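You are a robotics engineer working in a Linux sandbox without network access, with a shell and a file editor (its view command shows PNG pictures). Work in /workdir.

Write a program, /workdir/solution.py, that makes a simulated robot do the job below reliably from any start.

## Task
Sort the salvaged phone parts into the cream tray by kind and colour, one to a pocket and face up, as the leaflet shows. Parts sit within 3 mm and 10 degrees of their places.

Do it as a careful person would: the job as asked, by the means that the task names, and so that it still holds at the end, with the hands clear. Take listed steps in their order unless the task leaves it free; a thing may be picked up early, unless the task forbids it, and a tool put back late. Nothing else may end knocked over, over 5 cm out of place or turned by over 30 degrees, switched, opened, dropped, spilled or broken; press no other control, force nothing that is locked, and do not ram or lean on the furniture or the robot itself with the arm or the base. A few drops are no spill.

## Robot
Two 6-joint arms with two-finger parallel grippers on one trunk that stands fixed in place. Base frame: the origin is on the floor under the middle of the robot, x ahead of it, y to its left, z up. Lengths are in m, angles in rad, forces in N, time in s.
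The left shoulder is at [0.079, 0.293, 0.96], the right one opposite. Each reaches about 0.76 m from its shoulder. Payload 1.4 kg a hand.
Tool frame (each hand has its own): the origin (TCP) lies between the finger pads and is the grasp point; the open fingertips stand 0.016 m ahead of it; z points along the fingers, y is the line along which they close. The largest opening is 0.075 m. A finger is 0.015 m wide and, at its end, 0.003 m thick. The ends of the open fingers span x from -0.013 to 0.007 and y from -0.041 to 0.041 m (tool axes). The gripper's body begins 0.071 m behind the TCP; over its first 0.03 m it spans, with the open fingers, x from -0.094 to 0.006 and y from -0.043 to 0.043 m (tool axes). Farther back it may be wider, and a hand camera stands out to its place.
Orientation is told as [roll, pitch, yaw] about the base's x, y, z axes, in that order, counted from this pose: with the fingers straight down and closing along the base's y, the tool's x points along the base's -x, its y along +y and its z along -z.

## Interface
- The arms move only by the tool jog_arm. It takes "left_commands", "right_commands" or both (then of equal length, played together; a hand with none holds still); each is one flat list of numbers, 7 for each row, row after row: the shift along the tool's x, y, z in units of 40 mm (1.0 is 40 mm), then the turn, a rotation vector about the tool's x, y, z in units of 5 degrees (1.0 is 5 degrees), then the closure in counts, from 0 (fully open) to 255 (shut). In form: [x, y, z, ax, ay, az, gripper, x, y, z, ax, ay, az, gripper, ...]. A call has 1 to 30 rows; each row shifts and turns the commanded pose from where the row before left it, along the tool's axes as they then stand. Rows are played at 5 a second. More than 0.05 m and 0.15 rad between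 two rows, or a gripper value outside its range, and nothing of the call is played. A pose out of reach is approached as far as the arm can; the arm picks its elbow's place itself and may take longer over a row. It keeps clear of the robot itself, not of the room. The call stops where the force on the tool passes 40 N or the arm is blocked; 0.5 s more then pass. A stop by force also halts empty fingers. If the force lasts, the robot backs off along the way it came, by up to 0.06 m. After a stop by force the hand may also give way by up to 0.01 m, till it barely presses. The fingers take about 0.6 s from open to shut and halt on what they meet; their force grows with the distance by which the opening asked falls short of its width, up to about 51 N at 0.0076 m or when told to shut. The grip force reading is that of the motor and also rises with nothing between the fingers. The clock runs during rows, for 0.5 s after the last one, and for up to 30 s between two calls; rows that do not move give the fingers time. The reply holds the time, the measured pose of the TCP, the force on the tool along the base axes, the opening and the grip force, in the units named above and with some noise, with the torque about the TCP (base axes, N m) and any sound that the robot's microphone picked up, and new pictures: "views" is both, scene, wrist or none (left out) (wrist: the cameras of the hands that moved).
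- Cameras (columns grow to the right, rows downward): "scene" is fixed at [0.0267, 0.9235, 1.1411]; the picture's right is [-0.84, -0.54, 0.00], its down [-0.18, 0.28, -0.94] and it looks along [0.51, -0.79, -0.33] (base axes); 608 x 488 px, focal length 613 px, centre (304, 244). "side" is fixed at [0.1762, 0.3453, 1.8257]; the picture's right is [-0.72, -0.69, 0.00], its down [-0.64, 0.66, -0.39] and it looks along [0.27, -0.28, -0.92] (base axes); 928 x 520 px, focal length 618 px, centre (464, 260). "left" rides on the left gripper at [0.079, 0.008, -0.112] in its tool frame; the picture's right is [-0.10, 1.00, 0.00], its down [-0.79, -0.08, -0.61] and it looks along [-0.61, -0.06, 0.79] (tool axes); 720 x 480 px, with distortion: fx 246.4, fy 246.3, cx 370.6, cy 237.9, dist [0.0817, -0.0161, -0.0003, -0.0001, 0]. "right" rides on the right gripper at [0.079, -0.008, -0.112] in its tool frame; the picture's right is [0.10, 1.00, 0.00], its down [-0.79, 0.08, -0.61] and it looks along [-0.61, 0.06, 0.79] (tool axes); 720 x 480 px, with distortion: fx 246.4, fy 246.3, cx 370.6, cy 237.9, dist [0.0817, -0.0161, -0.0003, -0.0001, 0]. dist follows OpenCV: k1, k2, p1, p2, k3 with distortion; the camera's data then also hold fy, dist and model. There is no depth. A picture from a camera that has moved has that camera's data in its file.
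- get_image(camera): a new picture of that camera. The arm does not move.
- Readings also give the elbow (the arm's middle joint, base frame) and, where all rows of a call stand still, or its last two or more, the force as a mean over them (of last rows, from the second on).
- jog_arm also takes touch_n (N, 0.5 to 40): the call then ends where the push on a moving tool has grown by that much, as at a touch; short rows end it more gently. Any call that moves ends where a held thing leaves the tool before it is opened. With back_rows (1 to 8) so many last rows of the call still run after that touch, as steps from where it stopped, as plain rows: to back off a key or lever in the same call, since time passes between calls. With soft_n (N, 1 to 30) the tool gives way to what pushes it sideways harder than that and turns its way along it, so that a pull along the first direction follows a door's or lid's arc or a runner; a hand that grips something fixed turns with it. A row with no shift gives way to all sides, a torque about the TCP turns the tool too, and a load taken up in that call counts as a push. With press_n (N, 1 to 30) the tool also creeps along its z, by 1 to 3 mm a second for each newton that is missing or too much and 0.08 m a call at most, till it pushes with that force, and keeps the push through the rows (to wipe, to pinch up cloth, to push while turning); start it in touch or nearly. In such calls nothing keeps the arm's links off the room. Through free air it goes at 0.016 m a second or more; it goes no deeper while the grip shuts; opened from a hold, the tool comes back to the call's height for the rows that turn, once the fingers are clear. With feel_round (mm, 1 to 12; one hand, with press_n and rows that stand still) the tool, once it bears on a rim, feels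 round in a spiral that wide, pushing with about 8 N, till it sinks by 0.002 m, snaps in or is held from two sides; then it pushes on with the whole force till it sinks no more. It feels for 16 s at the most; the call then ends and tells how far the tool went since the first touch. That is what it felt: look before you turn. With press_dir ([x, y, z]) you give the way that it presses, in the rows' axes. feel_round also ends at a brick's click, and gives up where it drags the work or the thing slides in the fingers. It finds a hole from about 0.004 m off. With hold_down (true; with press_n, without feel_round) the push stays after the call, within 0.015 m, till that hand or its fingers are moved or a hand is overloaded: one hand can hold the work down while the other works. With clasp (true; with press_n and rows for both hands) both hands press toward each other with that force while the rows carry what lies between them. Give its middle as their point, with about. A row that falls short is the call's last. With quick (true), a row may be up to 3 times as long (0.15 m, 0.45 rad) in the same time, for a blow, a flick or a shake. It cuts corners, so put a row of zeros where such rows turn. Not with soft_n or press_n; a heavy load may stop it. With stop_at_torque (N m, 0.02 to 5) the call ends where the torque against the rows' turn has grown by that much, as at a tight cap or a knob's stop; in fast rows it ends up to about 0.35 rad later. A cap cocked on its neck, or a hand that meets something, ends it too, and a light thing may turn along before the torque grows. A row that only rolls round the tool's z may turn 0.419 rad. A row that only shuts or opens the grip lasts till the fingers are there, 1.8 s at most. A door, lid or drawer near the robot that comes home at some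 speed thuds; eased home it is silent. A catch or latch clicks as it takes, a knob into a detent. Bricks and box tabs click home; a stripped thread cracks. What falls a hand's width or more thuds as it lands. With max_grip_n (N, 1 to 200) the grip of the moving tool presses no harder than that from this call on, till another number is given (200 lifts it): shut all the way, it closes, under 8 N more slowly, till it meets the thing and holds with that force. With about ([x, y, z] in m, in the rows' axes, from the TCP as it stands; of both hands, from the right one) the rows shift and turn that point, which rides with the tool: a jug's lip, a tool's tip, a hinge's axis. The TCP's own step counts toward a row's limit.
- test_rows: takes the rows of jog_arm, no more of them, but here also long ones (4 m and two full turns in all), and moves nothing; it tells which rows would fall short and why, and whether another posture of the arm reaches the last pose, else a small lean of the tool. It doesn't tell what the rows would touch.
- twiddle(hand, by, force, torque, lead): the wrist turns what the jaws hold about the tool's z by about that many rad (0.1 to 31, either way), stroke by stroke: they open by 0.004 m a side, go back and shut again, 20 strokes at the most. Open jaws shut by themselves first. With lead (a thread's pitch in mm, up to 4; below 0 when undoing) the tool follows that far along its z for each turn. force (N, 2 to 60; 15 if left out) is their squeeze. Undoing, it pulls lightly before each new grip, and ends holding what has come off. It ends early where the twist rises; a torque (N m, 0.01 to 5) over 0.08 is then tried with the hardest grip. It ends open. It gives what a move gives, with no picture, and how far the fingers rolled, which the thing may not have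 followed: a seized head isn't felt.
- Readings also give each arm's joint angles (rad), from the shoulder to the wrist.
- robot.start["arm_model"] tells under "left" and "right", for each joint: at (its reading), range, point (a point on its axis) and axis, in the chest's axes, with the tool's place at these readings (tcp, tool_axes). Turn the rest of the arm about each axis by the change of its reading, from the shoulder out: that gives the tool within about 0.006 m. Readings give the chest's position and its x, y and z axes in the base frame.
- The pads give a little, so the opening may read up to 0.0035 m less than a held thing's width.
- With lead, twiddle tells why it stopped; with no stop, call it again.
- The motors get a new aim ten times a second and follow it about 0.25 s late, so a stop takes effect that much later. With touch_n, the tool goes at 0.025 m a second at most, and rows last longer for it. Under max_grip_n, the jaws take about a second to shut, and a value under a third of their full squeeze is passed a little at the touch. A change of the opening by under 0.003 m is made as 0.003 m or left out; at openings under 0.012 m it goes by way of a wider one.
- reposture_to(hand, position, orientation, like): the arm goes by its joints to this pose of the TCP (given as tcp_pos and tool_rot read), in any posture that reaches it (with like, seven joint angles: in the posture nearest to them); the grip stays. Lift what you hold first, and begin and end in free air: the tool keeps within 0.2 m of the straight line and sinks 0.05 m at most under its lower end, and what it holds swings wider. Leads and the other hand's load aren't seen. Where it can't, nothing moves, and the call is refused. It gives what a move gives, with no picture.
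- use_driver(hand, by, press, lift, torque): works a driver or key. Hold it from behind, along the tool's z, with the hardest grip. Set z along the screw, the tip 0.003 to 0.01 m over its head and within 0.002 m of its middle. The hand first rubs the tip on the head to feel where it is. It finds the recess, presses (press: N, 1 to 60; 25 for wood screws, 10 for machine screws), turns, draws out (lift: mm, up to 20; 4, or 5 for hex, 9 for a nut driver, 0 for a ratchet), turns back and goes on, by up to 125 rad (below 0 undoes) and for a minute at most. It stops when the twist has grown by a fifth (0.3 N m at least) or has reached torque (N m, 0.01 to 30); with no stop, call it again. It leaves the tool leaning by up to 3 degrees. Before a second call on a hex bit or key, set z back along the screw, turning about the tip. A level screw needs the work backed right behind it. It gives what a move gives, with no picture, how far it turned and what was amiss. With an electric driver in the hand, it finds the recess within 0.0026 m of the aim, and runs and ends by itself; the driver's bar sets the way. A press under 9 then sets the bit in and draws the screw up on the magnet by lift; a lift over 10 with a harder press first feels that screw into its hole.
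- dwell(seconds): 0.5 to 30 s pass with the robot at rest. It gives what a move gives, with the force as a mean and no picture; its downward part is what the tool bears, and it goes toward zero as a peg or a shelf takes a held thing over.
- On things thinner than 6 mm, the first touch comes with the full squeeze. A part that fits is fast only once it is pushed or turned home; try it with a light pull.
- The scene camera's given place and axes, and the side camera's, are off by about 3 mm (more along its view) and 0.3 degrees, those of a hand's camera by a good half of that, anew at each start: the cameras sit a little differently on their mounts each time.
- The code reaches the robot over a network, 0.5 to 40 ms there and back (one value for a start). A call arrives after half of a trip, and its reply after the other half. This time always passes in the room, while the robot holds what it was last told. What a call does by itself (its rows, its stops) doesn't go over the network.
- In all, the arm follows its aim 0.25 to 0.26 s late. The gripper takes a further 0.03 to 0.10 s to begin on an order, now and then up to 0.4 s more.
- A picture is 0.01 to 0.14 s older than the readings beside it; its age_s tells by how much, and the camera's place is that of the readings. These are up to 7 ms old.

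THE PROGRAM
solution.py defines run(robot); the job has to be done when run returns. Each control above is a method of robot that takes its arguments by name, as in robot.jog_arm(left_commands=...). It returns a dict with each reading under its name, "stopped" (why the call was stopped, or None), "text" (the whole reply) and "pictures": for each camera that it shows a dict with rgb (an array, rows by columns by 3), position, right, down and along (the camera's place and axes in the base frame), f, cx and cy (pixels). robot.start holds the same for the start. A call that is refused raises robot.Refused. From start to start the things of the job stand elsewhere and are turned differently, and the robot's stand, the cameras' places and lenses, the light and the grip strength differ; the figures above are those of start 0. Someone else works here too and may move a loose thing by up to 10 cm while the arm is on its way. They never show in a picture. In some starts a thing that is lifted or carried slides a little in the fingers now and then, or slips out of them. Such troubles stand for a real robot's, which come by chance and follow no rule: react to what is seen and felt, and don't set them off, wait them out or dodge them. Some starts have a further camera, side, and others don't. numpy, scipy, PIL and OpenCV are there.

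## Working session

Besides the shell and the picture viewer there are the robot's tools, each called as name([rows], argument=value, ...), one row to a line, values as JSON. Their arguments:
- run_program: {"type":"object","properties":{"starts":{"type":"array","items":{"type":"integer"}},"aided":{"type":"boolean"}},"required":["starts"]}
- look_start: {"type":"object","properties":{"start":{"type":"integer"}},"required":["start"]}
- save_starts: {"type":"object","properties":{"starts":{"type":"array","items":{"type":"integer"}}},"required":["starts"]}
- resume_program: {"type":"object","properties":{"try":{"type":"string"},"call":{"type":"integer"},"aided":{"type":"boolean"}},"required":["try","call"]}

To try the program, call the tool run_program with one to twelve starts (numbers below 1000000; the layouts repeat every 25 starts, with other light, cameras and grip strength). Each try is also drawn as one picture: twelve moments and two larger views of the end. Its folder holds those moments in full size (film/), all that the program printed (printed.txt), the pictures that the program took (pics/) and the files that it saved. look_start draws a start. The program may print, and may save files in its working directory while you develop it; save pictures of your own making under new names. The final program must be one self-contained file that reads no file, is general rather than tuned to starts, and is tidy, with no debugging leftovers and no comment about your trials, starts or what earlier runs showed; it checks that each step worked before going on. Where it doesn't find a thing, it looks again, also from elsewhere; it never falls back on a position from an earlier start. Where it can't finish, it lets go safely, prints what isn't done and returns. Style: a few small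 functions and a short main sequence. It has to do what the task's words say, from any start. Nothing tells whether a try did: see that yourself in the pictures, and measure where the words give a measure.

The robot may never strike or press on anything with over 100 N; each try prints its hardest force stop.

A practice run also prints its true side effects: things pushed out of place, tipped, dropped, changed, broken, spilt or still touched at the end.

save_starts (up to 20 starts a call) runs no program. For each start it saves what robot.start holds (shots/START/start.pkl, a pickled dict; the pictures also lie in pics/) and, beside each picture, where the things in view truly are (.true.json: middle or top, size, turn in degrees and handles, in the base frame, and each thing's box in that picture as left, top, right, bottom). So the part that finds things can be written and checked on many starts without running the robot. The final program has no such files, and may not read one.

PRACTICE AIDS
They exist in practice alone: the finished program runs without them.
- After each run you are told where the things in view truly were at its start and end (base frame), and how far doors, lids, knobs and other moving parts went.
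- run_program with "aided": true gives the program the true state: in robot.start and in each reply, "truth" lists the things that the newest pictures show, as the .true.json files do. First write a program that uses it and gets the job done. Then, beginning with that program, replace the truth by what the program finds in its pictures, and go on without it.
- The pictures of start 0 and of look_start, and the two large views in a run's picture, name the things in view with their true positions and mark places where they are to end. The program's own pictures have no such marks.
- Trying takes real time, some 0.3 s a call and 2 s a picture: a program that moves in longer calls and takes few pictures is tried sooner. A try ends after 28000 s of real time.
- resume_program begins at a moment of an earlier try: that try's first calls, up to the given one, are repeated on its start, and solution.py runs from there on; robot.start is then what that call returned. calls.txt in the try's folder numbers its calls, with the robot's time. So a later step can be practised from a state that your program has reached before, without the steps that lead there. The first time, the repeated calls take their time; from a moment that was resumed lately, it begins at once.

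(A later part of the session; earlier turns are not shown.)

```bash
cd /workdir/dev; cat p5_scene.py p6_plan.py
```

```text
# ---------------------------------------------------------------- what is known of the table

SURE, CLEAR = 0.25, 0.45  # degrees of trust in a sighting


def in_work_area(T):
    """Whether a place is near enough to the tray, and short of the leaflet with its pictures of parts."""
    x, y = T[:2, 3]
    return abs(y) < 0.5 and (x < 0.24 or abs(y) > 0.25)


class Scene:
    def __init__(self):
        self.tray, self.pockets = np.eye(4), [replace(pocket) for pocket in POCKETS]
        self.parts, self.dropped, self.examined, self.mats, self.surveys = [], [], [], {}, 0
        self.draw_ground()

    def draw_ground(self):
        self.ground = np.full(MAP, TABLE, np.float32)
        layers = [(poly, T, z) for T in self.mats.values() for poly, z in ((MAT, MAT_TOP), (RIBS[0], RIB_TOP), (RIBS[1], RIB_TOP))]
        layers += [(poly, self.tray, z) for poly, z in TERRACES] + [(poly, self.tray, 0.008) for poly in DIVIDERS]
        for pocket in self.pockets:
            x, y = np.array(pocket.kind.size[:2]) / 2
            layers += [(rect(-x - 3, x + 3, -y - 3, y + 3), pocket.T, WALL), (rect(-x - 1, x + 1, -y - 1, y + 1), pocket.T, 0)]
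            layers += [] if pocket.kind.tall else [(rect(-x - 4, x + 4, -7, 7), pocket.T, 0)]  # gaps for the fingers
        for poly, T, z in layers:
            paint(self.ground, poly, T, z)

    def height(self, p):
        return self.ground[cells(p)]

    def in_tray(self, T):
        return (abs((inv(self.tray) @ T)[:2, 3]) < RIM.max(0) * MM).all()

    def was_examined(self, part):
        return any(gap(part.T, T) < 0.03 for T in self.examined)

    def move_tray(self, T):
        for thing in self.pockets + [part for part in self.parts if self.in_tray(part.T)]:
            thing.T = T @ inv(self.tray) @ thing.T
        self.tray = T
        self.draw_ground()

    def locate(self, part, view, spread):
        in_pocket = any(gap(part.T, pocket.T) < 0.008 for pocket in self.pockets if part.like(pocket))
        enough = 0 if part.kind.tumbled else 0.5 if in_pocket else 0.7 if part.kind is MODULE else 0.55
        return locate(part, view, self.ground, spread, enough)

    def seated_unknown(self, view):
        """Parts that seem to lie in pockets that were taken for empty, as find_parts gives them."""
        pockets = [pocket for pocket in self.pockets if not self.filling(pocket) and view.shows_well(pocket)]
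        shares = [fit(pocket.edges, pocket.T, [view], RESTING, (5, 3, 2, 1.5))[1] for pocket in pockets]
        return [(replace(pocket, trust=share ** 2), share) for pocket, share in zip(pockets, shares) if share > 0.5]

    def hiding(self, part):
        """The known parts of which this may be only another sighting. A missing part that is clearly seen may also lie on a seated one."""
        loose, apart = self.loose(), 0.004 if part.trust > CLEAR else 0.031
        stray = self.lost(part) and part.trust > (CLEAR if part.colour == 'black' else SURE)
        return [other for other in self.parts if other.hides(part) and (not stray or other in loose or other.like(part) and gap(other.T, part.T) < apart)]

    def sightings(self, view):
        """What a picture seems to show. Once the table has been seen, the sorts that are missing are looked for harder."""
        lost = {str(pocket): pocket for pocket in POCKETS if self.surveys and self.lost(pocket)}.values()
        yield from self.seated_unknown(view) + find_parts(view, self.ground, {sort.kind.name for sort in lost})
        loose = self.loose()
        known = [(part.outline(1), raised(part.T, part.kind.face * MM)) for part in self.parts if part.trust > CLEAR or part not in loose]
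        known += [(pocket.kind.mark[:, :2] / MM * 1.2, pocket.T) for pocket in self.pockets]
        for sort in lost:
            yield from find_strays(view, self.ground, sort, known) if not sort.kind.tall else ()

    def notice(self, view):
        """Adds the parts in a picture. Of two in one place the better sighting stays, and of each sort only the best are taken as sure."""
        for part, score in self.sightings(view):
            if in_work_area(part.T) and all(other.trust < part.trust for other in self.hiding(part)):
                part.T, share = self.locate(part, view, 0.001)
                part.colour, part.trust = colour_of(part.kind, part.T, view), share * max(score, share)
                least = CLEAR if part.kind in (BOARD_BACK, BEZEL_BACK) else SURE if self.was_examined(part) else 0.15
                if part.colour and view.shows_well(part) and part.trust > least:
                    self.parts.append(part)
        for part in sorted(self.forget(lambda part: True), key=lambda part: -part.trust):
            if not self.hiding(part):
                part.trust = part.trust if self.missing(part) else min(part.trust, SURE)
                self.parts.append(part)

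    def forget(self, which):
        gone = list(filter(which, self.loose()))
        self.parts = [part for part in self.parts if part not in gone]
        return gone

    def heights(self, without):
        """The ground with the other parts on it."""
        heights = self.ground.copy()
        for part in self.parts:
            if part is not without and part.trust > SURE:
                top = apply(part.T, part.layer(part.kind.size[2]))
                np.maximum.at(heights, cells(top), top[:, 2].astype(np.float32))
        return heights

    def rooms(self, T):
        """How far beside a part the fingers may come down. In the tray they must not get outside a pocket's walls."""
        return (0.002,) if self.in_tray(T) else (0.005, 0.003)

    def under_rim(self, part):
        return part.T[2, 3] < TABLE + 0.003 and self.height(apply(part.T, part.layer(0, 1))).max() > 0.009

    def way_out(self, part):
        """A short level shift that takes a part away from the higher things round it, if there are any."""
        near = part.layer(0, 8) @ part.T[:3, :3].T
        higher = np.maximum(self.heights(part)[cells(near + part.T[:3, 3])] - part.T[2, 3] - 0.002, 0)
        return -0.012 * unit(higher @ near * [1, 1, 0])

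    def filling(self, pocket):
        return next((part for part in self.parts if part.trust > SURE and part.fills(pocket)), None)

    def missing(self, part):
        """How many parts of this sort are not known for sure."""
        return sum(map(part.like, POCKETS)) - sum(other.like(part) and other.trust > SURE for other in self.parts)

    def was_dropped(self, part):
        return any(map(part.like, self.dropped))

    def lost(self, part):
        """Whether a part of this sort is missing, or has not been seen clearly since it was dropped."""
        return self.missing(part) or self.was_dropped(part) and any(other.like(part) and SURE < other.trust < CLEAR for other in self.loose())

    def loose(self):
        seated = [self.filling(pocket) for pocket in self.pockets]
        return [part for part in self.parts if part not in seated]

    def in_the_way(self, part, pocket):
        """A loose part that lies on this part or its pocket, or close beside them and higher."""
        return next((other for other in self.loose() if other is not part and other.trust > SURE and (
            other.touches(pocket, 6) or other.touches(part, 6) and other.top > part.top + 0.0015)), None)

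    def cover(self):
        """A module on or beside a rib, where it might lie on another part."""
        modules = [part for part in self.loose() if part.kind.tall and part.trust > SURE and not self.in_tray(part.T)
                   and np.isclose(self.height(apply(part.T, part.layer(0, 12))), RIB_TOP).any()]
        return max(modules, key=lambda part: part.T[2, 3], default=None)

    def landmarks(self):
        pairs = [(self.filling(pocket), pocket) for pocket in self.pockets]
        return np.vstack([placed(part.T, part.edges[::3]) if part else placed(pocket.T, pocket.kind.mark) for part, pocket in pairs])

    def dark_patches(self):
        """The outlines of the labels and parts in the pockets, in the tray's frame."""
        shapes = [pocket.kind.tinted if self.filling(pocket) else pocket.kind.mark[:, :2] / MM for pocket in self.pockets]
        return [shape + pocket.T[:2, 3] / MM for shape, pocket in zip(shapes, POCKETS)]


# ---------------------------------------------------------------- choosing grips

HOVER = 0.03
HEMMED_IN = 5  # the price of a grip at which the fingers would close above a module
LEANS = np.radians([-27, -20, -12, 0, 8, 16, 22, 27, 32, 36, 39, 43, 50])
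PAD = np.array([(0.007 - u * (0.015 + 0.022 * t), 0, 0.016 - 0.001 * u - 0.029 * t)
                for u in np.linspace(0, 1, 31) for t in np.linspace(0, 0.4, 25)])  # the end of a finger's pad, in the tool's frame
SLIDES = np.array(sorted(range(-18, 19, 3), key=abs)) * MM  # how far off the gripping point a part may be taken
RESTS = sorted(product((-0.155, -0.1, -0.03), np.arange(-0.36, 0.4, 0.035)), key=lambda p: abs(p[1]) + 2 * p[0])  # where parts may wait


@dataclass
class Grip:
    arm: Arm
    kind: Kind
    lean: float
    quarter: int  # quarter turns of the hand against the part
    skew: float = 0  # a further turn, which the part takes up as the fingers close

    @property
    def width(self):
        return self.kind.size[1 - self.quarter % 2] * MM

    @property
    def span(self):
        return self.width * (np.cos(self.skew) + abs(np.sin(self.skew)))

    @cached_property
    def footing(self):
        """The hand's pose with the middle of what the slanting fingertips touch at the origin, and half the length of that."""
        H = hand([0, 0, 0], 0, self.lean)
        x, _, z = apply(H, PAD).T
        touching = x[z < z.min() + (3 if self.kind.tall else 2.5) * MM]
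        return pose([-(touching.min() + touching.max()) / 2, 0, -z.min()]) @ H, np.ptp(touching) / 2

    def on(self, T, slide=0):
        """The hand's pose on a part at T."""
        kind, across = self.kind, self.quarter % 2
        if T[2, 2] > (0.93 if kind.tall else 0.97):
            middle = np.array([0, 0, kind.size[2] * MM / 2])
            T = level(apply(T, middle) - middle, heading(T))
        point = level(np.r_[kind.grip_at, 0] * np.eye(3)[across] * MM, self.quarter * np.pi / 2 + self.skew)
        return T @ point @ pose([slide, 0, kind.tips[0] * MM]) @ self.footing[0]

    def headroom(self, heights, H, room):
        """The least height of the hand and its camera over what lies under them, as these close from room beside the part."""
        t, u, v = np.meshgrid([0, 0.06, 0.15, 0.3, 0.5, 0.8], np.linspace(0, 1, 12), np.linspace(0, 1, 7))
        x, y = 0.008 - u * (0.017 + 0.022 * t), self.span / 2 + 0.001 + v * (room + 0.003 + 0.0055 * t)
        P = apply(H, np.vstack([np.stack([x, side * y, 0.016 - 0.03 * t], -1).reshape(-1, 3) for side in (1, -1)]))
        P = np.vstack([P, apply(H, BELLY), apply(H, CAMERA) + np.c_[disc(0.02), np.full(16, -0.016)]])
        return (P[:, 2] - heights[cells(P)]).min()

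    def around(self, T, heights, rooms):
        """For picking a part up: a price, the hand's pose, how far what lies there holds the hand up, and the room beside each finger."""
        best, farthest = (np.inf,), max(0.004, self.kind.flats[self.quarter % 2] * MM + self.footing[1] - 0.004)
        for slide, room in product(SLIDES[abs(SLIDES) < farthest], rooms):
            price = 150 * (0.005 - room) + 100 * abs(slide) + (abs(slide) > 0.004)
            if price < best[0]:
                H = self.on(T, slide)
                lift = max(0, -self.headroom(heights, H, room))
                too_high = max(0, apply(inv(T) @ raised(H, lift), PAD)[:, 2].min() - self.kind.tips[1] * MM)
                price += 100 * lift + 1000 * too_high + 3 * (too_high > 0.0007)
                best = min(best, (price, H, lift, room), key=lambda option: option[0])
        return best


def hovering(H):
    """The pose over H in which the fingers are clear of everything and the camera has a fair view of what lies under them."""
    return raised(H, max(0, HOVER - apply(H, np.vstack([PAD, BELLY]))[:, 2].min(), 0.1 - apply(H, CAMERA)[2]))


def grips(arms, kind, T, surroundings=None, across=False, exact=False):
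    """The grips with which a part can be set down at T or, given its surroundings, picked up there, with their prices."""
    found, skews = {}, (0, -0.5, 0.5) if surroundings and kind in (MODULE, MODULE_BACK) else (0,)
    for arm, lean, quarter, skew in product(arms, LEANS, range(0, 4, 1 if across or kind.symmetry > 1 else 2), skews):
        grip = Grip(arm, kind, lean, quarter, skew)
        H = grip.on(T)
        if (strain := arm.strain(H)) < np.inf and arm.strain(hovering(H)) < np.inf:
            key = arm, lean, quarter * (kind.symmetry == 1)
            price = lean ** 2 / 2 + 0.4 * (lean < 0) + (3 + 6 * exact) * max(0, lean - 0.62) + 3 * (exact and lean > kind.steepest)
            price += strain + 0.1 * arm.parked + key[2] % 2 + 5 * abs(skew)
            if surroundings:
                face_on = unit(apply(hovering(H), CAMERA) - T[:3, 3]) @ T[:3, 2]
                price += grip.around(T, *surroundings)[0] + 20 * (H[:3, 1] @ T[:3, 2]) ** 2 + 12 * H[2, 1] ** 2 + 10 * max(0, 0.55 - face_on)
            found[key] = min(found.get(key, (np.inf,)), (price, grip), key=lambda f: f[0])
    return found


def link(picks, places):
    """The cheapest way to carry a part: its price, and the grips as they stand to the part at the two ends."""
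    ways = [(picks[key][0] + places[key][0], picks[key][1], places[key][1]) for key in picks if key in places]
    return min(ways, key=lambda way: way[0], default=(np.inf, None, None))


def free_rests(heights):
    """Level places with room around them, on the table or a mat."""
    around = (np.c_[disc(0.034, n=60), np.zeros(60)] * np.linspace(0, 1, 12)[:, None, None]).reshape(-1, 3)
    grounds = [(p, heights[cells(around + [*p, 0])]) for p in RESTS]
    return [pose([*p, z[0]]) for p, z in grounds if np.ptp(z) < MM and z[0] < -2 * MM]


def turning_over(arms, kind):
    """The grips that let a tumbled part go once it has been taken with the greatest lean: a module a quarter turn on, a flat part beyond upright."""
    return {(arm, LEANS[-1], 0): (0, Grip(arm, kind, -0.65 if kind.tall else -0.92, 0)) for arm in arms}


def plan(arms, scene, part, pocket):
    """The next move toward a pocket, or aside if that is None: two grips and where it ends. Where one grip won't do, it ends on the table."""
    kind, heights = part.kind, scene.heights(part)
    here = heights, scene.rooms(part.T)
    across = kind.symmetry == 1 and min((price for price, _ in grips(arms, kind, part.T, here).values()), default=np.inf) > 2.5
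    picks, places = grips(arms, kind, part.T, here, across), {}
    if pocket:
        places = turning_over(arms, kind) if kind.tumbled else grips(arms, kind, pocket.T, exact=True)
    best = *link(picks, places), pocket
    rests = [T for T in free_rests(heights) if gap(T, part.T) > 0.03 and (pocket or abs(T[1, 3]) > 0.07)]
    fair = max(3.5, 3 + min((price for price, _ in picks.values()), default=np.inf))
    for tried, rest in enumerate(sorted(rests, key=lambda T: 0 if pocket else gap(T, part.T) + T[0, 3])[:8]):
        if best[0] <= fair + tried:
            break
        for yaw in np.radians(range(0, 360 // kind.symmetry, 45)):
            spot = replace(part, T=rest @ level([0, 0, 0], yaw))
            there = grips(arms, kind, spot.T, (heights, scene.rooms(spot.T)) if kind.tumbled else None, across)
            price, *first = link(picks, there)
            best = min(best, (price + (link(there, places)[0] + 0.5 if pocket else 0), *first, spot), key=lambda way: way[0])
    return best[1:]
```

```bash
cd /workdir/dev; cat p7_moves.py; cat log.py
```

```text
# ---------------------------------------------------------------- looking

def rise(arm):
    if (hovering(arm.T) - arm.T)[2, 3] < 0.008:
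        return True
    if arm.joints(hovering(arm.T)) is None:
        return arm.step(np.array([0, -0.07, 0.02, 0, 0, 0]))
    return arm.go(hovering(arm.T))


def travel(arm, H):
    return rise(arm) and arm.go(hovering(H), 0.006)


def park(arm):
    if not arm.parked:
        rise(arm)
        arm.parked = arm.go(hand(arm.base + [0.3, 0.45 * arm.sign, 0.86]), 0.03)


def take_turn(arms, arm):
    for other in arms:
        if other is not arm:
            park(other)
    arm.parked = False


def observe(arm, scene):
    """A picture, placed by the tray if that is in sight. What the arm's errors can't explain is a shift of the tray."""
    view = arm.look()
    seen, share, H = arm.sight(view, scene.landmarks())
    if share is not None and share < FOUND and view.T[2, 3] > 0.07:
        T = refind_tray(view, scene.tray, scene.dark_patches(), scene.landmarks())
        if T is not None:
            scene.move_tray(T)
            seen, share, H = arm.sight(view, scene.landmarks())
    if share is not None and share > FOUND:
        if not arm.learn(view, seen, H):
            shift = flattened(arm.reckoned(view)) @ inv(flattened(seen))
            scene.move_tray(shift @ scene.tray)
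            seen = shift @ seen
        arm.adopt(view, seen, H)
        view.tray = scene.tray
    return view


def track(part, view, scene, *spreads):
    """Updates a part's pose from a close picture. False if it isn't there. Glare may take its colour away, but gives it no other."""
    for spread in spreads:
        T, share = scene.locate(part, view, spread)
        colour = colour_of(part.kind, T, view)
        least = {MODULE: 0.42 if colour else 0.58, BEZEL_BACK: 0.22}.get(part.kind, 0.38)
        if share > least and colour in (part.colour, 'black', None):
            part.T, part.trust = T, share * 0.8
            return True
    return False


def calibrate(arm):
    """Finds the tray with this arm's camera, and so where the hand truly is and what colour cast the camera has."""
    for x, y, z in ((0.42, 0.05 + 0.08 * arm.sign, 0.93), (0.40, 0.05, 0.86), (0.36, 0.1 * arm.sign, 0.9), (0.46, 0.14 * arm.sign, 0.9)):
        arm.go(hand(arm.base + [x, y, z], 0, 0.15), 0.02)
        view = arm.look()
        T = find_tray(view) if arm.find_fingers(view) else None
        if T is not None:
            view.T = inv(T) @ view.T
            seen, share, H = arm.sight(view, MARKS)
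            if share and share > FOUND and arm.learn(view, seen, H):
                arm.balance = white_balance(view)
                return True
    return False


def look_down(arm, scene, spots, yaw=0, height=0.06, slant=0):
    """Pictures from over these spots on the table, with the hand leaning by about slant."""
    views = []
    for x, y in spots:
        poses = [hovering(hand([max(x, arm.base[0] + 0.26), y, height], yaw, lean)) for lean in LEANS[LEANS >= 0]]
        H = min(poses, key=lambda H: arm.strain(H) + (1 + 4 * slant) * abs(norm(H[:2, 2]) - slant))
        if arm.strain(H) < np.inf and rise(arm):
            arm.opening = WIDE
            views += [observe(arm, scene)] if arm.go(H, 0.012) else []
    return views


def look_around(arms, scene, T, yaws, slant=0):
    """Close pictures of a place from several sides, taken as they are asked for."""
    arm = arms[int(T[1, 3] < -0.04)]
    take_turn(arms, arm)
    for yaw in yaws:
        yield from look_down(arm, scene, [T[:2, 3]], yaw, 0.04 - 0.02 * slant, slant)


def examine(arms, scene, T):
    """Learns anew what lies at a place, and gives the pictures."""
    scene.forget(lambda part: gap(part.T, T) < 0.03)
    scene.examined.append(T)
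    views = []
    for view in look_around(arms, scene, T, (0, 0.7, -0.7)):
        scene.notice(view)
        views.append(view)
    return views


def check_face(arms, scene, part):
    """A holder that may have been dropped lies face down unless a slanting picture shows its recess."""
    if part.kind is HOLDER and scene.was_dropped(part):
        if not any(shows_recess(view, part) for view in look_around(arms, scene, part.T, (0, 0.8, -0.8, 1.5, -1.5), 0.55)):
            part.kind, part.trust = HOLDER_BACK, 1


def survey(arm, scene):
    """Looks over this arm's half of the table, each time from other places, for its mat and the parts."""
    shift, yaw = ((0, 0), (0.025, 0.6), (-0.025, -0.6))[scene.surveys % 3]
    rows = enumerate((0.03, 0.2, 0.36) if arm.sign > 0 else (-0.09, -0.26, -0.42))
    spots = [(x, y + shift) for k, y in rows for x in np.linspace(-0.17 - shift, 0.63 + arm.base[0] if k else 0.04, 4 if k else 3)[::(-1) ** k]]
    views = look_down(arm, scene, spots, yaw)
    mat = find_mat(views)
    if mat is not None:
        scene.mats[arm.side] = mat
        scene.draw_ground()
    for view in views:
        scene.notice(view)


def search_table(arms, scene):
    scene.forget(lambda part: True)
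    for arm in sorted(arms, key=lambda arm: arm.parked):
        take_turn(arms, arm)
        survey(arm, scene)
    scene.surveys += 1


def sits_well(scene, pocket, views):
    """Whether the nearest pictures of a pocket, taken together, show its part down on the floor. A holder reads a little high there."""
    views = sorted((view for view in views if view.tray is scene.tray and view.shows_well(pocket)), key=lambda view: gap(view.T, pocket.T))[:4]
    if len(views) < 2:
        return False
    starts = [pocket.T] + [pocket.T @ pose([0, 0, WALL / 2], turn(tilt)) for tilt in 0.09 * np.r_[np.eye(3)[:2], -np.eye(3)[:2]]]
    T, share, _ = max((fit(pocket.edges, T, views, LYING, (5, 3, 2, 1.5)) for T in starts), key=lambda f: f[1])
    return share > 0.47 and replace(pocket, T=flattened(T)).fills(pocket) and T[2, 3] < (0.0015 if pocket.kind is HOLDER else 0.001)


def check_tray(arms, scene):
    """Looks at the seated parts again, closely if in doubt, and marks those that don't sit well."""
    views = []
    for arm in sorted(arms, key=lambda arm: arm.parked):
        take_turn(arms, arm)
        spots = [apply(scene.tray, np.array([x, y, 0]))[:2] for y in ((0.11, 0.02) if arm.sign > 0 else (-0.1,)) for x in (-0.07, 0.04)]
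        views += look_down(arm, scene, spots)
    for pocket, well in [(pocket, sits_well(scene, pocket, views)) for pocket in scene.pockets if scene.filling(pocket)]:
        if not well:
            scene.parts.remove(scene.filling(pocket))
            well = sits_well(scene, pocket, views + examine(arms, scene, pocket.T))
        for part in [part for part in scene.parts if part.like(pocket) and gap(part.T, pocket.T) < 0.008]:
            part.perched = not well
            check_face(arms, scene, part)


# ---------------------------------------------------------------- moving parts

class Failed(Exception):
    pass


def need(condition, trouble):
    if not condition:
        raise Failed(trouble)


def holding(grip):
    return grip.arm.opening == 0 and abs(grip.arm.width - grip.width + 0.001) < 0.003


def in_hand(part, grip, view, guess):
    """The held part's pose in the tool's frame. It is looked for farther off if it seems to have slid."""
    view = copy(view)
    view.T, fits = grip.arm.mount, []
    for spread in (1, 4):
        sigma = np.array([0.001, 0.0005 / spread, 0.001, 0.015, 0.04, 0.015]) * spread
        fits.append(fit(part.edges, guess, [view], sigma, (5 * spread, 5, 3, 2, 1.5)))
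    held, share, _ = fits[int(fits[1][1] > max(0.5, fits[0][1] + 0.08))]
    need(share > 0.22, 'it is not seen in the hand')
    return held


def squared(held):
    """A part's pose in the tool's frame after the fingers have centred it and turned it square to their pads."""
    side = max((held[:3, i] * s for i in (0, 1) for s in (1, -1)), key=lambda axis: axis[1])
    return pose(held[:3, 3] * [1, 0, 1], turn(np.cross(side, [0, 1, 0])) @ held[:3, :3])


def levelling(arm, H, held):
    """The hand's axes near the pose H that bring a part which has pivoted between the pads as near to level as the arm allows."""
    tilt = np.cross((H @ held)[:3, 2], [0, 0, 1]) @ H[:3, 1]
    poses = [H @ pose(TIP) @ pose(np.zeros(3), turn([0, share * tilt, 0])) @ pose(-TIP) for share in (1, 0.7, 0.4) if abs(tilt) > 0.15]
    return next((T for T in poses if arm.strain(T) < np.inf), H)[:3, :3]


def pick(scene, part, grip):
    """Lifts a part and gives its pose in the hand."""
    arm = grip.arm
    _, H, lift, room = grip.around(part.T, scene.heights(part), scene.rooms(part.T))
    arm.opening = grip.span + 2 * room
    need(travel(arm, H), 'the hand did not get there')
    need(track(part, observe(arm, scene), scene, 0.004, 0.008), 'it is not there')
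    need(part in scene.loose() or scene.was_examined(part), 'it is in its pocket after all')
    for close in (False, True):
        if close and unit(apply(arm.T, CAMERA) - part.T[:3, 3]) @ part.T[:3, 2] > 0.45:
            track(part, observe(arm, scene), scene, 0.002)
        error = part.T[2, 3] - scene.height(part.T[:3, 3])
        if abs(error) < 0.004 and part.T[2, 2] > 0.997 and not scene.in_tray(part.T):
            part.T, arm.fix = raised(part.T, -error), raised(arm.fix, -error)
        _, H, lift, _ = grip.around(part.T, scene.heights(part), [room])
        above, within = (0.003 * (lift > 0), 0.0003 + room / 4) if close else (0.01, 0.003)
        need(arm.settle(raised(H, lift + above), within, 0.001 + above / 5), 'the hand did not settle')
    for _ in range(3 * (lift > 0)):
        arm.go(raised(H, lift - 0.002 * (not part.kind.tall)), tries=1)
        if arm.miss(H)[2] + lift > -0.001:
            break
    held = squared(inv(arm.T) @ part.T)
    arm.shut()
    need(holding(grip), 'the fingers missed it')
    part.trust, part.perched = 0, False
    need((not scene.under_rim(part) or arm.go(pose(scene.way_out(part)) @ raised(arm.T, 0.002))) and rise(arm), 'it slipped')
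    return held


def draw_out(scene, part, grip):
    """Draws a module that the fingers can't get round toward open ground, with their shut tips resting lightly on it."""
    arm, shift = grip.arm, scene.way_out(part)
    arm.opening = grip.width + 0.01
    need(travel(arm, grip.on(part.T)), 'the hand did not get there')
    need(track(part, observe(arm, scene), scene, 0.004, 0.008), 'it is not there')
    H = pose(-shift / 6) @ raised(grip.on(part.T), (part.kind.size[2] - part.kind.tips[0]) * MM)
    arm.shut()
    need(arm.settle(raised(H, 0.004), 0.001, 0.002), 'the hand did not settle')
    for share in np.arange(0, 3.1, 0.5):
        if gap(arm.T, H) < norm(shift):
            arm.go(pose(share * shift) @ raised(H, -0.0025), tries=1)
    rise(arm)
    arm.open(grip.width + 0.01)
    part.T = pose(shift / 2) @ part.T
    need(track(part, observe(arm, scene), scene, 0.004, 0.008), 'it is not where it was drawn')


def place(scene, part, grip, held, goal):
    """Lets the held part go as low over its goal as the fingers can, and looks how it lies."""
    arm, exact, settled = grip.arm, goal in scene.pockets, True
    for higher in (0, 0.02, 0.04):
        H = raised(hovering(grip.on(goal.T)), higher)
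        need(travel(arm, H) and holding(grip), 'it did not get there')
        view = observe(arm, scene)
        if seen := not exact or view.tray is not None and gap(grip.on(goal.T), H) < 0.01:
            break
    need(seen, 'the tray is not seen')
    need(exact or any(gap(T, goal.T) < MM for T in free_rests(scene.heights(part))), 'its place has been taken')
    held = in_hand(part, grip, view, held)
    R = levelling(arm, grip.on(goal.T), held)
    if R[:, 2] @ arm.T[:3, 2] < 0.995:
        need(travel(arm, pose(goal.T[:3, 3] - R @ held[:3, 3], R)), 'it did not get there')
    for attempt in range(6):
        above, within = 0.005 * (attempt == 0), 0.0009 + 0.0001 * attempt if exact else 0.005
        H, heights = pose(goal.T[:3, 3] - R @ held[:3, 3], R), np.maximum(scene.heights(part), WALL if exact else TABLE)
        lowest = apply(H @ held, np.c_[part.outline() * MM, np.zeros(24)])[:, 2].min() - goal.T[2, 3]
        H = raised(H, max(0.0025 - grip.headroom(heights, H, 0.004), 0.002 - lowest))
        there = norm(arm.miss(H)[:2]) < within and abs(arm.miss(H)[2]) < (0.002 if exact else 0.003)
        if there or not settled:
            break
        settled = arm.settle(raised(H, above), 0.6 * within + above / 5, 0.0012 + above / 5)
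        need(holding(grip), 'it slipped')
        if exact:
            observe(arm, scene)
    need(there, 'the hand did not settle')
    let_go(scene, part, arm, held)
    need(track(part, observe(arm, scene), scene, 0.004), 'it is not where it was put')


def let_go(scene, part, arm, held):
    part.T = flattened(arm.T @ held, scene.height((arm.T @ held)[:3, 3]))
    arm.open(0.007)
    rise(arm)


def put_down(scene, part, grip):
    """Lets go of what the hand holds as low as it can, at a free place if it can get to one."""
    arm, heights = grip.arm, scene.heights(part)
    poses = [grip.on(T @ level([0, 0, 0], yaw)) for T in free_rests(heights) for yaw in np.radians(range(0, 360, 30))]
    H = min(poses, key=lambda H: arm.strain(hovering(H)) - 200 * grip.headroom(heights, H, 0.003) + 2 * gap(H, np.eye(4)), default=arm.T)
    if arm.strain(hovering(H)) < np.inf and travel(arm, H):
        observe(arm, scene)
    arm.settle(raised(arm.T, 0.003 - grip.headroom(heights, arm.T, 0.003)), 0.005, 0.002)
    let_go(scene, part, arm, inv(grip.on(np.eye(4))))


def give_up(scene, part, grip):
    """Frees the hand after a mishap, and notes its pose so that the next try goes another way."""
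    arm = grip.arm
    arm.mishaps.append(arm.T)
    if arm.opening == 0:
        arm.shut()
        if part.trust == 0 and arm.width > 0.005:
            put_down(scene, part, grip)
        else:
            part.T = flattened(arm.T @ pose(TIP))
            arm.open(0.007)


def carry(arms, scene, part, pocket):
    """Takes a part one move toward its pocket, or aside. After a mishap it lets go safely and finds out where things are."""
    check_face(arms, scene, part)
    first, last, goal = plan(arms, scene, part, pocket if part.T[2, 2] > 0.95 and not part.perched else None)
    origin = part.T
    try:
        need(first, 'no grip reaches it')
        take_turn(arms, first.arm)
        if part.kind.tall and scene.way_out(part).any() and first.around(part.T, scene.heights(part), scene.rooms(part.T))[0] > HEMMED_IN:
            draw_out(scene, part, first)
        elif part.kind.tumbled and goal is pocket:
            pick(scene, part, first)
            put_down(scene, part, last)
            find_again(arms, scene, part)
        else:
            place(scene, part, last, pick(scene, part, first), goal)
    except Failed as trouble:
        print(f'Trouble with a {part}: {trouble}.')
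        if first:
            give_up(scene, part, last)
        find_again(arms, scene, part)
    if not pocket and gap(part.T, origin) > 0.01:
        examine(arms, scene, origin)


def find_again(arms, scene, part):
    """Looks for a part where it was last, and failing that on the whole table."""
    if part in scene.loose():
        scene.parts.remove(part)
        scene.dropped.append(part)
        missing = scene.missing(part)
        examine(arms, scene, part.T)
        if scene.missing(part) >= max(missing, 1):
            search_table(arms, scene)


def fill(arms, scene, pocket):
    """Gets a part into this pocket, clearing the way for it and searching the table once if need be."""
    part, searched = None, False
    for _ in range(10):
        if scene.filling(pocket):
            return
        if part not in scene.loose():
            alike = [part for part in scene.loose() if part.like(pocket)]
            part = min(alike, key=lambda part: gap(part.T, pocket.T) - 20 * min(part.trust, 0.33), default=None)
        if part and part.trust <= SURE:
            examine(arms, scene, part.T)
        elif other := scene.in_the_way(part, pocket) if part else pocket.kind is not MODULE and scene.cover():
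            carry(arms, scene, other, None)
        elif part:
            on_another = part.touches(pocket, 0) and scene.missing(part) and scene.was_dropped(part)
            carry(arms, scene, part, None if on_another else pocket)
        elif not searched:
            search_table(arms, scene)
            searched = True


def run(robot):
    scene, arms = Scene(), [Arm(robot, side) for side in ('left', 'right')]
    for arm in arms:
        take_turn(arms, arm)
        if not calibrate(arm):
            print('Not done: the tray was not found, so no part was sorted.')
            return
        survey(arm, scene)
    scene.surveys += 1
    for _ in range(5):
        for pocket in scene.pockets:
            fill(arms, scene, pocket)
        check_tray(arms, scene)
        empty = [str(pocket) for pocket in scene.pockets if not scene.filling(pocket)]
        if not empty:
            break
    for arm in arms:
        park(arm)
    print(f'Not done: no {", ".join(empty)} in its pocket.' if empty else 'All parts are in their pockets.')


# ================================================================ development wrapper
import pickle, sys, time
np.set_printoptions(precision=1,suppress=True,linewidth=200)
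class Cut(Exception): pass
class Recorder:
    def __init__(s,robot):
        s.r=robot;s.start=robot.start;s.Refused=robot.Refused;s.log=[];s.views=[];s.notes=open('notes.txt','w');s.scenes=[];s.locs=[];s.hands=[]
    def __getattr__(s,name):
        def call(**k):
            if len(s.log)>2200: raise Cut()
            o=getattr(s.r,name)(**k)
            s.log.append((name,k,{**o,'pictures':{c:{a:b for a,b in p.items() if a!='rgb'} for c,p in o.get('pictures',{}).items()}}))
            if o.get("stopped"): note('   STOPPED',str(o['stopped'])[:150])
            elif 'sound' in o['text'] or 'heard' in o['text']: note('   SOUND',[l for l in o['text'].split('\n') if 'sound' in l or 'heard' in l])
            return o
        return call
    def save(s):
        pickle.dump((s.start,s.log),open('log.pkl','wb'))
        pickle.dump([(i,a.side,a.mount,w,v.T,getattr(v,'share',0),n) for i,a,w,v,n in s.views],open('views.pkl','wb'));pickle.dump({a.side:a.balance for i,a,w,v,n in s.views},open('wb.pkl','wb'))
        pickle.dump((s.locs,s.hands),open('locs.pkl','wb'));pickle.dump(s.scenes,open('scenes.pkl','wb'));s.notes.close()
REC=None
def note(*a): print(len(REC.log),*a,file=REC.notes,flush=True)
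def mm(T,O=np.eye(4)): return diff(T,O)*1e3
def wrap(owner,name):
    def deco(f):
        g=globals() if owner is None else None
        old=g[name] if g else getattr(owner,name)
        new=lambda *a,**k:f(old,*a,**k)
        g.__setitem__(name,new) if g else setattr(owner,name,new)
    return deco
class Light: pass
def kn(k): return 'side' if k is ON_ITS_SIDE else 'down' if k is MODULE_BACK else k.name+'_back'*k.tumbled
@wrap(Arm,'look')
def _(old,a):
    r=REC
    for k,e in enumerate(r.views[:-30]):
        if isinstance(e[3],View): l=Light();l.T=e[3].T;l.share=getattr(e[3],'share',0);r.views[k]=(*e[:3],l,e[4])
    v=old(a);v.i=len(r.log)-1;v.share=None
    r.views.append((v.i,a,a.width,v,sys._getframe(3).f_code.co_name));return v
@wrap(Arm,'sight')
def _(old,a,v,L):
    o=old(a,v,L);v.share=o[1] and round(float(o[1]),2);v.jump='' if o[0] is None else mm(o[0],a.reckoned(v))[:3];return o
@wrap(Scene,'move_tray')
def _(old,s,T):
    note('TRAY MOVED',mm(T));old(s,T)
@wrap(None,'refind_tray')
def _(old,*a):
    t=time.time();o=old(*a);note('   refind',o is not None,'share',a[0].share,round(time.time()-t,1),'s view',a[0].i);return o
@wrap(None,'observe')
def _(old,a,s):
    v=old(a,s)
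    if sys._getframe(2).f_code.co_name=='place': note('   obs',v.share,v.jump)
    return v
@wrap(Arm,'settle')
def _(old,a,T,*p,**k):
    n=len(REC.log);o=old(a,T,*p,**k);note('   settle',o,len(REC.log)-n,-a.miss(T)*1e3);return o
@wrap(Arm,'go')
def _(old,a,T,*p,**k):
    o=old(a,T,*p,**k)
    if sys._getframe(2).f_code.co_name=='draw_out': note('   DRAW go',-a.miss(T)[:3]*1e3,apply(a.T,TIP)*1e3,REC.log[-1][2][a.side+'_wrist_force'])
    if not o: note('   go failed',a.joints(T) is None,-a.miss(T)*1e3)
    return o
@wrap(Arm,'shut')
def _(old,a):
    old(a);note('   shut',round(a.width*1e3,1),'tip',apply(a.T,TIP)*1e3)
@wrap(None,'locate')
def _(old,part,v,*p):
    kind,T=part.kind,part.T;S,s=old(part,v,*p)
    if sys._getframe(3).f_code.co_name=='notice': return S,s
    REC.locs.append((v.i,kn(kind),part.colour,T,p[1],S,s));note('   locate',kn(kind),colour_of(kind,S,v),'share',round(s,2),'moved',mm(S,T)[[0,1,2,5]],'z',round(S[2,3]*1e3,1),'tilt',round(np.degrees(np.arccos(min(1,S[2,2]))),1),'| loc',v.share,v.jump,'view',v.i);return S,s
_fit=fit
@wrap(None,'fit')
def _(old,*a):
    global FITS
    FITS=FITS[-4:]+[old(*a)];return FITS[-1]
FITS=[]
@wrap(None,'in_hand')
def _(old,part,g,v,guess):
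    REC.hands.append((v.i,kn(part.kind),part.colour,guess))
    try: return old(part,g,v,guess)
    finally: note('   in hand',mm(FITS[-2][0],guess),round(FITS[-2][1],2),'wide',mm(FITS[-1][0],guess)[[0,2,4]],round(FITS[-1][1],2),'view',v.i)
@wrap(None,'plan')
def _(old,arms,scene,part,goal):
    t=time.time();o=a,b,end=old(arms,scene,part,goal)
    note('PLAN',kn(part.kind) if part.kind.tumbled else part,mm(part.T),round(part.trust,2),a and (a.arm.side,round(np.degrees(a.lean)),a.quarter,b.quarter,a.skew),'to',end is not None and mm(end.T)[[0,1,5]],'s',round(time.time()-t,1))
    REC.scenes.append((len(REC.log),dict(scene.mats),scene.tray,[(kn(p.kind),p.colour,p.T,p.trust) for p in scene.parts]));return o
@wrap(None,'let_go')
def _(old,scene,part,arm,held):
    T=arm.T@held;g=min(scene.pockets,key=lambda p:gap(p.T,T))
    if scene.in_tray(T): note('   RELEASE',part,mm(T,g.T),'tip z',round(apply(arm.T,TIP)[2]*1e3,1))
    old(scene,part,arm,held)
@wrap(None,'place')
def _(old,scene,part,grip,held,goal):
    old(scene,part,grip,held,goal);note('   LIES',part,mm(part.T,goal.T),scene.in_tray(goal.T) and ('seated' if part not in scene.loose() else 'NOT SEATED'))
@wrap(None,'need')
def _(old,c,t):
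    if not c: note('FAILED',t)
    old(c,t)
@wrap(None,'survey')
def _(old,arm,scene):
    note('SURVEY',arm.side);old(arm,scene)
    note('   mats',{k:mm(T)[[0,1,5]] for k,T in scene.mats.items()})
    for p in scene.loose():
        if p.T[1,3]*arm.sign>-.03 and p.trust>.15: note('   seen',kn(p.kind) if p.kind.tumbled else p,mm(p.T),round(p.trust,2))
@wrap(None,'examine')
def _(old,arms,scene,T):
    note('EXAMINE',mm(T)[:3]);V=old(arms,scene,T)
    for p in scene.parts:
        if gap(p.T,T)<.04 or gap(p.T,T)<.12 and p.trust>SURE and p in scene.loose(): note('   there',kn(p.kind) if p.kind.tumbled else p,mm(p.T),round(p.trust,2),p not in scene.loose())
    return V
@wrap(None,'shows_recess')
def _(old,v,h):
    o=old(v,h);note('   RECESS',h,o,unit(apply(inv(h.T),v.T[:3,3]))*100,'view',v.i);return o
@wrap(None,'sits_well')
def _(old,scene,k,V):
    o=old(scene,k,V);f=max(FITS,key=lambda f:f[1])
    note('   sits',k,'WELL' if o else 'BADLY',mm(f[0],k.T),round(f[1],2))
    return o
@wrap(None,'check_tray')
def _(old,arms,scene):
    note('CHECK');old(arms,scene)
    for k in scene.pockets:
        p=min(scene.parts,key=lambda p:gap(p.T,k.T));note('   FINAL',k,p,mm(p.T,k.T),round(p.trust,2),p.fills(k))
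    note('   base',[(a.side,a.base*1e3,a.errors[0]*1e3) for a in arms])
@wrap(None,'run')
def _(old,robot):
    global REC
    REC=Recorder(robot);t=time.time()
    try: old(REC)
    except Cut: print('CUT')
    finally: note('END',round(time.time()-t),'s');REC.save()
@wrap(None,'draw_out')
def _(old,scene,part,grip):
    T=part.T;note('DRAW',mm(T)[:3],scene.way_out(part)*1e3);old(scene,part,grip);note('   DRAWN',mm(part.T,T))
```

```bash
cd /workdir/dev; grep -v "settle True" /workdir/runs/042_start119/notes.txt | sed 's/  */ /g; s/\[ /[/g' | awk '$1<=135' | cut -c1-150; cat /workdir/runs/042_start119/printed.txt; ls /workdir/runs/042_start119
```

```text
3 SURVEY left
25 mats {'left': array([-8.3, 315.7, -86.4])}
25 seen module [-178.1 147.4 -6.7 0.5 0.4 59.3] 0.74
25 seen black board [54.8 264.5 3.6 3.1 -13. 19.7] 0.74
25 seen bezel [-71.3 274.6 3.2 -8.6 2.1 161.5] 0.73
25 seen yellow holder [-123.4 372.1 3.3 -4.6 -10.9 -444.6] 0.71
25 seen module [-104.5 312.4 -4. -4.4 -7.5 496.4] 0.7
25 seen black board [-65. 367.2 3.3 3.7 -10.3 -189.2] 0.67
25 seen module [169.8 51.7 -7. -1.8 -2.6 489.7] 0.61
25 seen purple holder [111.5 260.1 3.2 -12.5 -9.2 2794.6] 0.57
25 seen green board [122.6 350.9 3.5 26.4 -18.1 -3036.9] 0.46
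25 seen green board [59. 356.7 4. 27.4 -6.1 -3041.2] 0.45
29 SURVEY right
31 refind True share 0.08 8.6 s view 30
31 TRAY MOVED [-8.4 6.4 0. 0. 0. -7.5]
41 refind True share 0.3 9.4 s view 40
41 TRAY MOVED [-2.9 -1.9 0. 0. 0. -2.9]
51 mats {'left': array([-8.3, 315.7, -86.4]), 'right': array([7.2, -308.6, 89.6])}
51 seen red holder [71.9 -259.9 3.5 19.6 -1.9 -3032.7] 0.87
51 seen bezel [-114.6 -277.1 3.5 -3.2 0.4 -219.7] 0.7
51 seen bezel [-64.6 -263. 2.7 25.7 -7.2 1425.9] 0.67
51 seen bezel [-110.1 -368.9 3.1 -8.5 0.5 304. ] 0.67
51 seen yellow holder [14.3 -361.1 3. 14.4 -41.8 -3099. ] 0.66
51 seen module [-110.8 -233.3 -4. -0.4 5.1 1271.7] 0.63
51 seen red holder [4.5 -269.7 2.9 -48. -5.8 57.4] 0.57
51 seen blue board [142.9 -348.5 3.3 -14.2 -21.1 -218.7] 0.42
51 seen purple holder [135.6 -254.1 3.2 -0.3 -6.7 -98. ] 0.41
51 seen blue board [75.2 -354.3 3. 0. 23.5 3034.3] 0.36
51 PLAN blue board [142.9 -348.5 3.3 -14.2 -21.1 -218.7] 0.42 None to [84.3 98.2 -2.9] s 50.7
51 FAILED no grip reaches it
51 EXAMINE [142.9 -348.5 3.3]
57 there red holder [71.9 -259.9 3.5 19.6 -1.9 -3032.7] 0.87 False
57 there blue board [139.5 -344.8 3.3 1.6 -0.7 -189.4] 0.49 False
57 there purple holder [134.9 -252.6 2.9 -34.7 -12.5 -109.5] 0.46 False
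57 there blue board [75.2 -354.3 3. 0. 23.5 3034.3] 0.36 False
57 PLAN blue board [139.5 -344.8 3.3 1.6 -0.7 -189.4] 0.49 None to [84.3 98.2 -2.9] s 31.0
57 FAILED no grip reaches it
57 EXAMINE [139.5 -344.8 3.3]
63 there red holder [71.9 -259.9 3.5 19.6 -1.9 -3032.7] 0.87 False
63 there purple holder [133. -251.6 1.6 -35.7 -1. -99.1] 0.52 False
63 there blue board [139.4 -345.5 3.2 0.9 4.7 -192. ] 0.47 False
63 there blue board [75.2 -354.3 3. 0. 23.5 3034.3] 0.36 False
63 PLAN blue board [139.4 -345.5 3.2 0.9 4.7 -192. ] 0.47 None to [84.3 98.2 -2.9] s 18.9
63 FAILED no grip reaches it
63 EXAMINE [139.4 -345.5 3.2]
69 there red holder [71.9 -259.9 3.5 19.6 -1.9 -3032.7] 0.87 False
69 there purple holder [133. -251.6 1.6 -35.7 -1. -99.1] 0.52 False
69 there blue board [139.3 -346.3 3.2 -0. -1.7 -192.5] 0.48 False
69 there blue board [75.2 -354.3 3. 0. 23.5 3034.3] 0.36 False
69 PLAN blue board [139.3 -346.3 3.2 -0. -1.7 -192.5] 0.48 None to [84.3 98.2 -2.9] s 13.0
69 FAILED no grip reaches it
69 EXAMINE [139.3 -346.3 3.2]
75 there red holder [71.9 -259.9 3.5 19.6 -1.9 -3032.7] 0.87 False
75 there purple holder [133. -251.6 1.6 -35.7 -1. -99.1] 0.52 False
75 there blue board [139.7 -345.6 3.1 1. 5.1 -191.6] 0.47 False
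75 there blue board [75.2 -354.3 3. 0. 23.5 3034.3] 0.36 False
75 PLAN blue board [139.7 -345.6 3.1 1. 5.1 -191.6] 0.47 None to [84.3 98.2 -2.9] s 18.6
75 FAILED no grip reaches it
75 EXAMINE [139.7 -345.6 3.1]
81 there red holder [71.9 -259.9 3.5 19.6 -1.9 -3032.7] 0.87 False
81 there purple holder [133. -251.6 1.6 -35.7 -1. -99.1] 0.52 False
81 there blue board [140.4 -343.6 3.2 -0.8 -8.7 -190.6] 0.46 False
81 there blue board [75.2 -354.3 3. 0. 23.5 3034.3] 0.36 False
81 PLAN blue board [140.4 -343.6 3.2 -0.8 -8.7 -190.6] 0.46 None to [84.3 98.2 -2.9] s 25.5
81 FAILED no grip reaches it
81 EXAMINE [140.4 -343.6 3.2]
87 there red holder [71.9 -259.9 3.5 19.6 -1.9 -3032.7] 0.87 False
87 there purple holder [133. -251.6 1.6 -35.7 -1. -99.1] 0.52 False
87 there blue board [139.5 -346. 3.1 -2.3 1.5 -192.7] 0.49 False
87 there blue board [74.4 -349.7 4. -16.5 -5.3 3040.1] 0.38 False
87 PLAN blue board [139.5 -346. 3.1 -2.3 1.5 -192.7] 0.49 None to [84.3 98.2 -2.9] s 31.3
87 FAILED no grip reaches it
87 EXAMINE [139.5 -346. 3.1]
93 there red holder [71.9 -259.9 3.5 19.6 -1.9 -3032.7] 0.87 False
93 there purple holder [133. -251.6 1.6 -35.7 -1. -99.1] 0.52 False
93 there blue board [139.3 -345.4 3. -4.8 1.3 -193.7] 0.5 False
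93 there blue board [74.4 -349.7 4. -16.5 -5.3 3040.1] 0.38 False
93 PLAN blue board [139.3 -345.4 3. -4.8 1.3 -193.7] 0.5 None to [84.3 98.2 -2.9] s 19.0
93 FAILED no grip reaches it
93 EXAMINE [139.3 -345.4 3. ]
99 there red holder [71.9 -259.9 3.5 19.6 -1.9 -3032.7] 0.87 False
99 there purple holder [133. -251.6 1.6 -35.7 -1. -99.1] 0.52 False
99 there blue board [139.6 -346. 2.7 0.3 -4.1 -191.3] 0.48 False
99 there blue board [74.4 -349.7 4. -16.5 -5.3 3040.1] 0.38 False
99 PLAN blue board [139.6 -346. 2.7 0.3 -4.1 -191.3] 0.48 None to [84.3 98.2 -2.9] s 22.2
99 FAILED no grip reaches it
99 EXAMINE [139.6 -346. 2.7]
105 there red holder [71.9 -259.9 3.5 19.6 -1.9 -3032.7] 0.87 False
105 there purple holder [133. -251.6 1.6 -35.7 -1. -99.1] 0.52 False
105 there blue board [139.5 -345.8 3. 0.5 1. -189.8] 0.51 False
105 there blue board [74.4 -349.7 4. -16.5 -5.3 3040.1] 0.38 False
105 PLAN blue board [139.5 -345.8 3. 0.5 1. -189.8] 0.51 None to [84.3 98.2 -2.9] s 28.4
105 FAILED no grip reaches it
105 EXAMINE [139.5 -345.8 3. ]
111 there red holder [71.9 -259.9 3.5 19.6 -1.9 -3032.7] 0.87 False
111 there purple holder [132.2 -250.3 1.6 -42.6 -5.8 -96.5] 0.52 False
111 there blue board [139.9 -345.9 3.2 0.4 -2.5 -192.2] 0.48 False
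111 there blue board [74.4 -349.7 4. -16.5 -5.3 3040.1] 0.38 False
111 PLAN blue board [74.4 -349.7 4. -16.5 -5.3 3040.1] 0.38 ('right', 16, 2, 2, 0) to [-155. -10. -1570.8] s 4.5
113 locate board blue share 0.55 moved [0.3 -1.1 -0.4 2.8] z 3.6 tilt 0.5 | loc None view 112
116 locate board blue share 0.58 moved [-0.8 -0.4 0.3 -4.5] z 3.3 tilt 0.3 | loc None view 115
120 shut 43.5 tip [73.6 -351.4 -0.1]
123 TRAY MOVED [-6.6 1.7 0. 0. 0. -8.3]
123 obs 0.8 [3.8 -4.4 -2.7]
123 FAILED its place has been taken
124 shut 43.5 tip [-156.5 -8.4 26.2]
130 EXAMINE [-159. -185. -7.]
Trouble with a blue board: no grip reaches it.
Trouble with a blue board: no grip reaches it.
Trouble with a blue board: no grip reaches it.
Trouble with a blue board: no grip reaches it.
Trouble with a blue board: no grip reaches it.
Trouble with a blue board: no grip reaches it.
Trouble with a blue board: no grip reaches it.
Trouble with a blue board: no grip reaches it.
Trouble with a blue board: no grip reaches it.
Trouble with a blue board: no grip reaches it.
Trouble with a blue board: its place has been taken.
Trouble with a red holder: its place has been taken.
Trouble with a yellow holder: it is not there.
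Trouble with a blue board: it is not there.
All parts are in their pockets.
calls.txt
film
film.png
locs.pkl
log.pkl
notes.txt
pics
printed.txt
scenes.pkl
solution.py
views.pkl
wb.pkl
```

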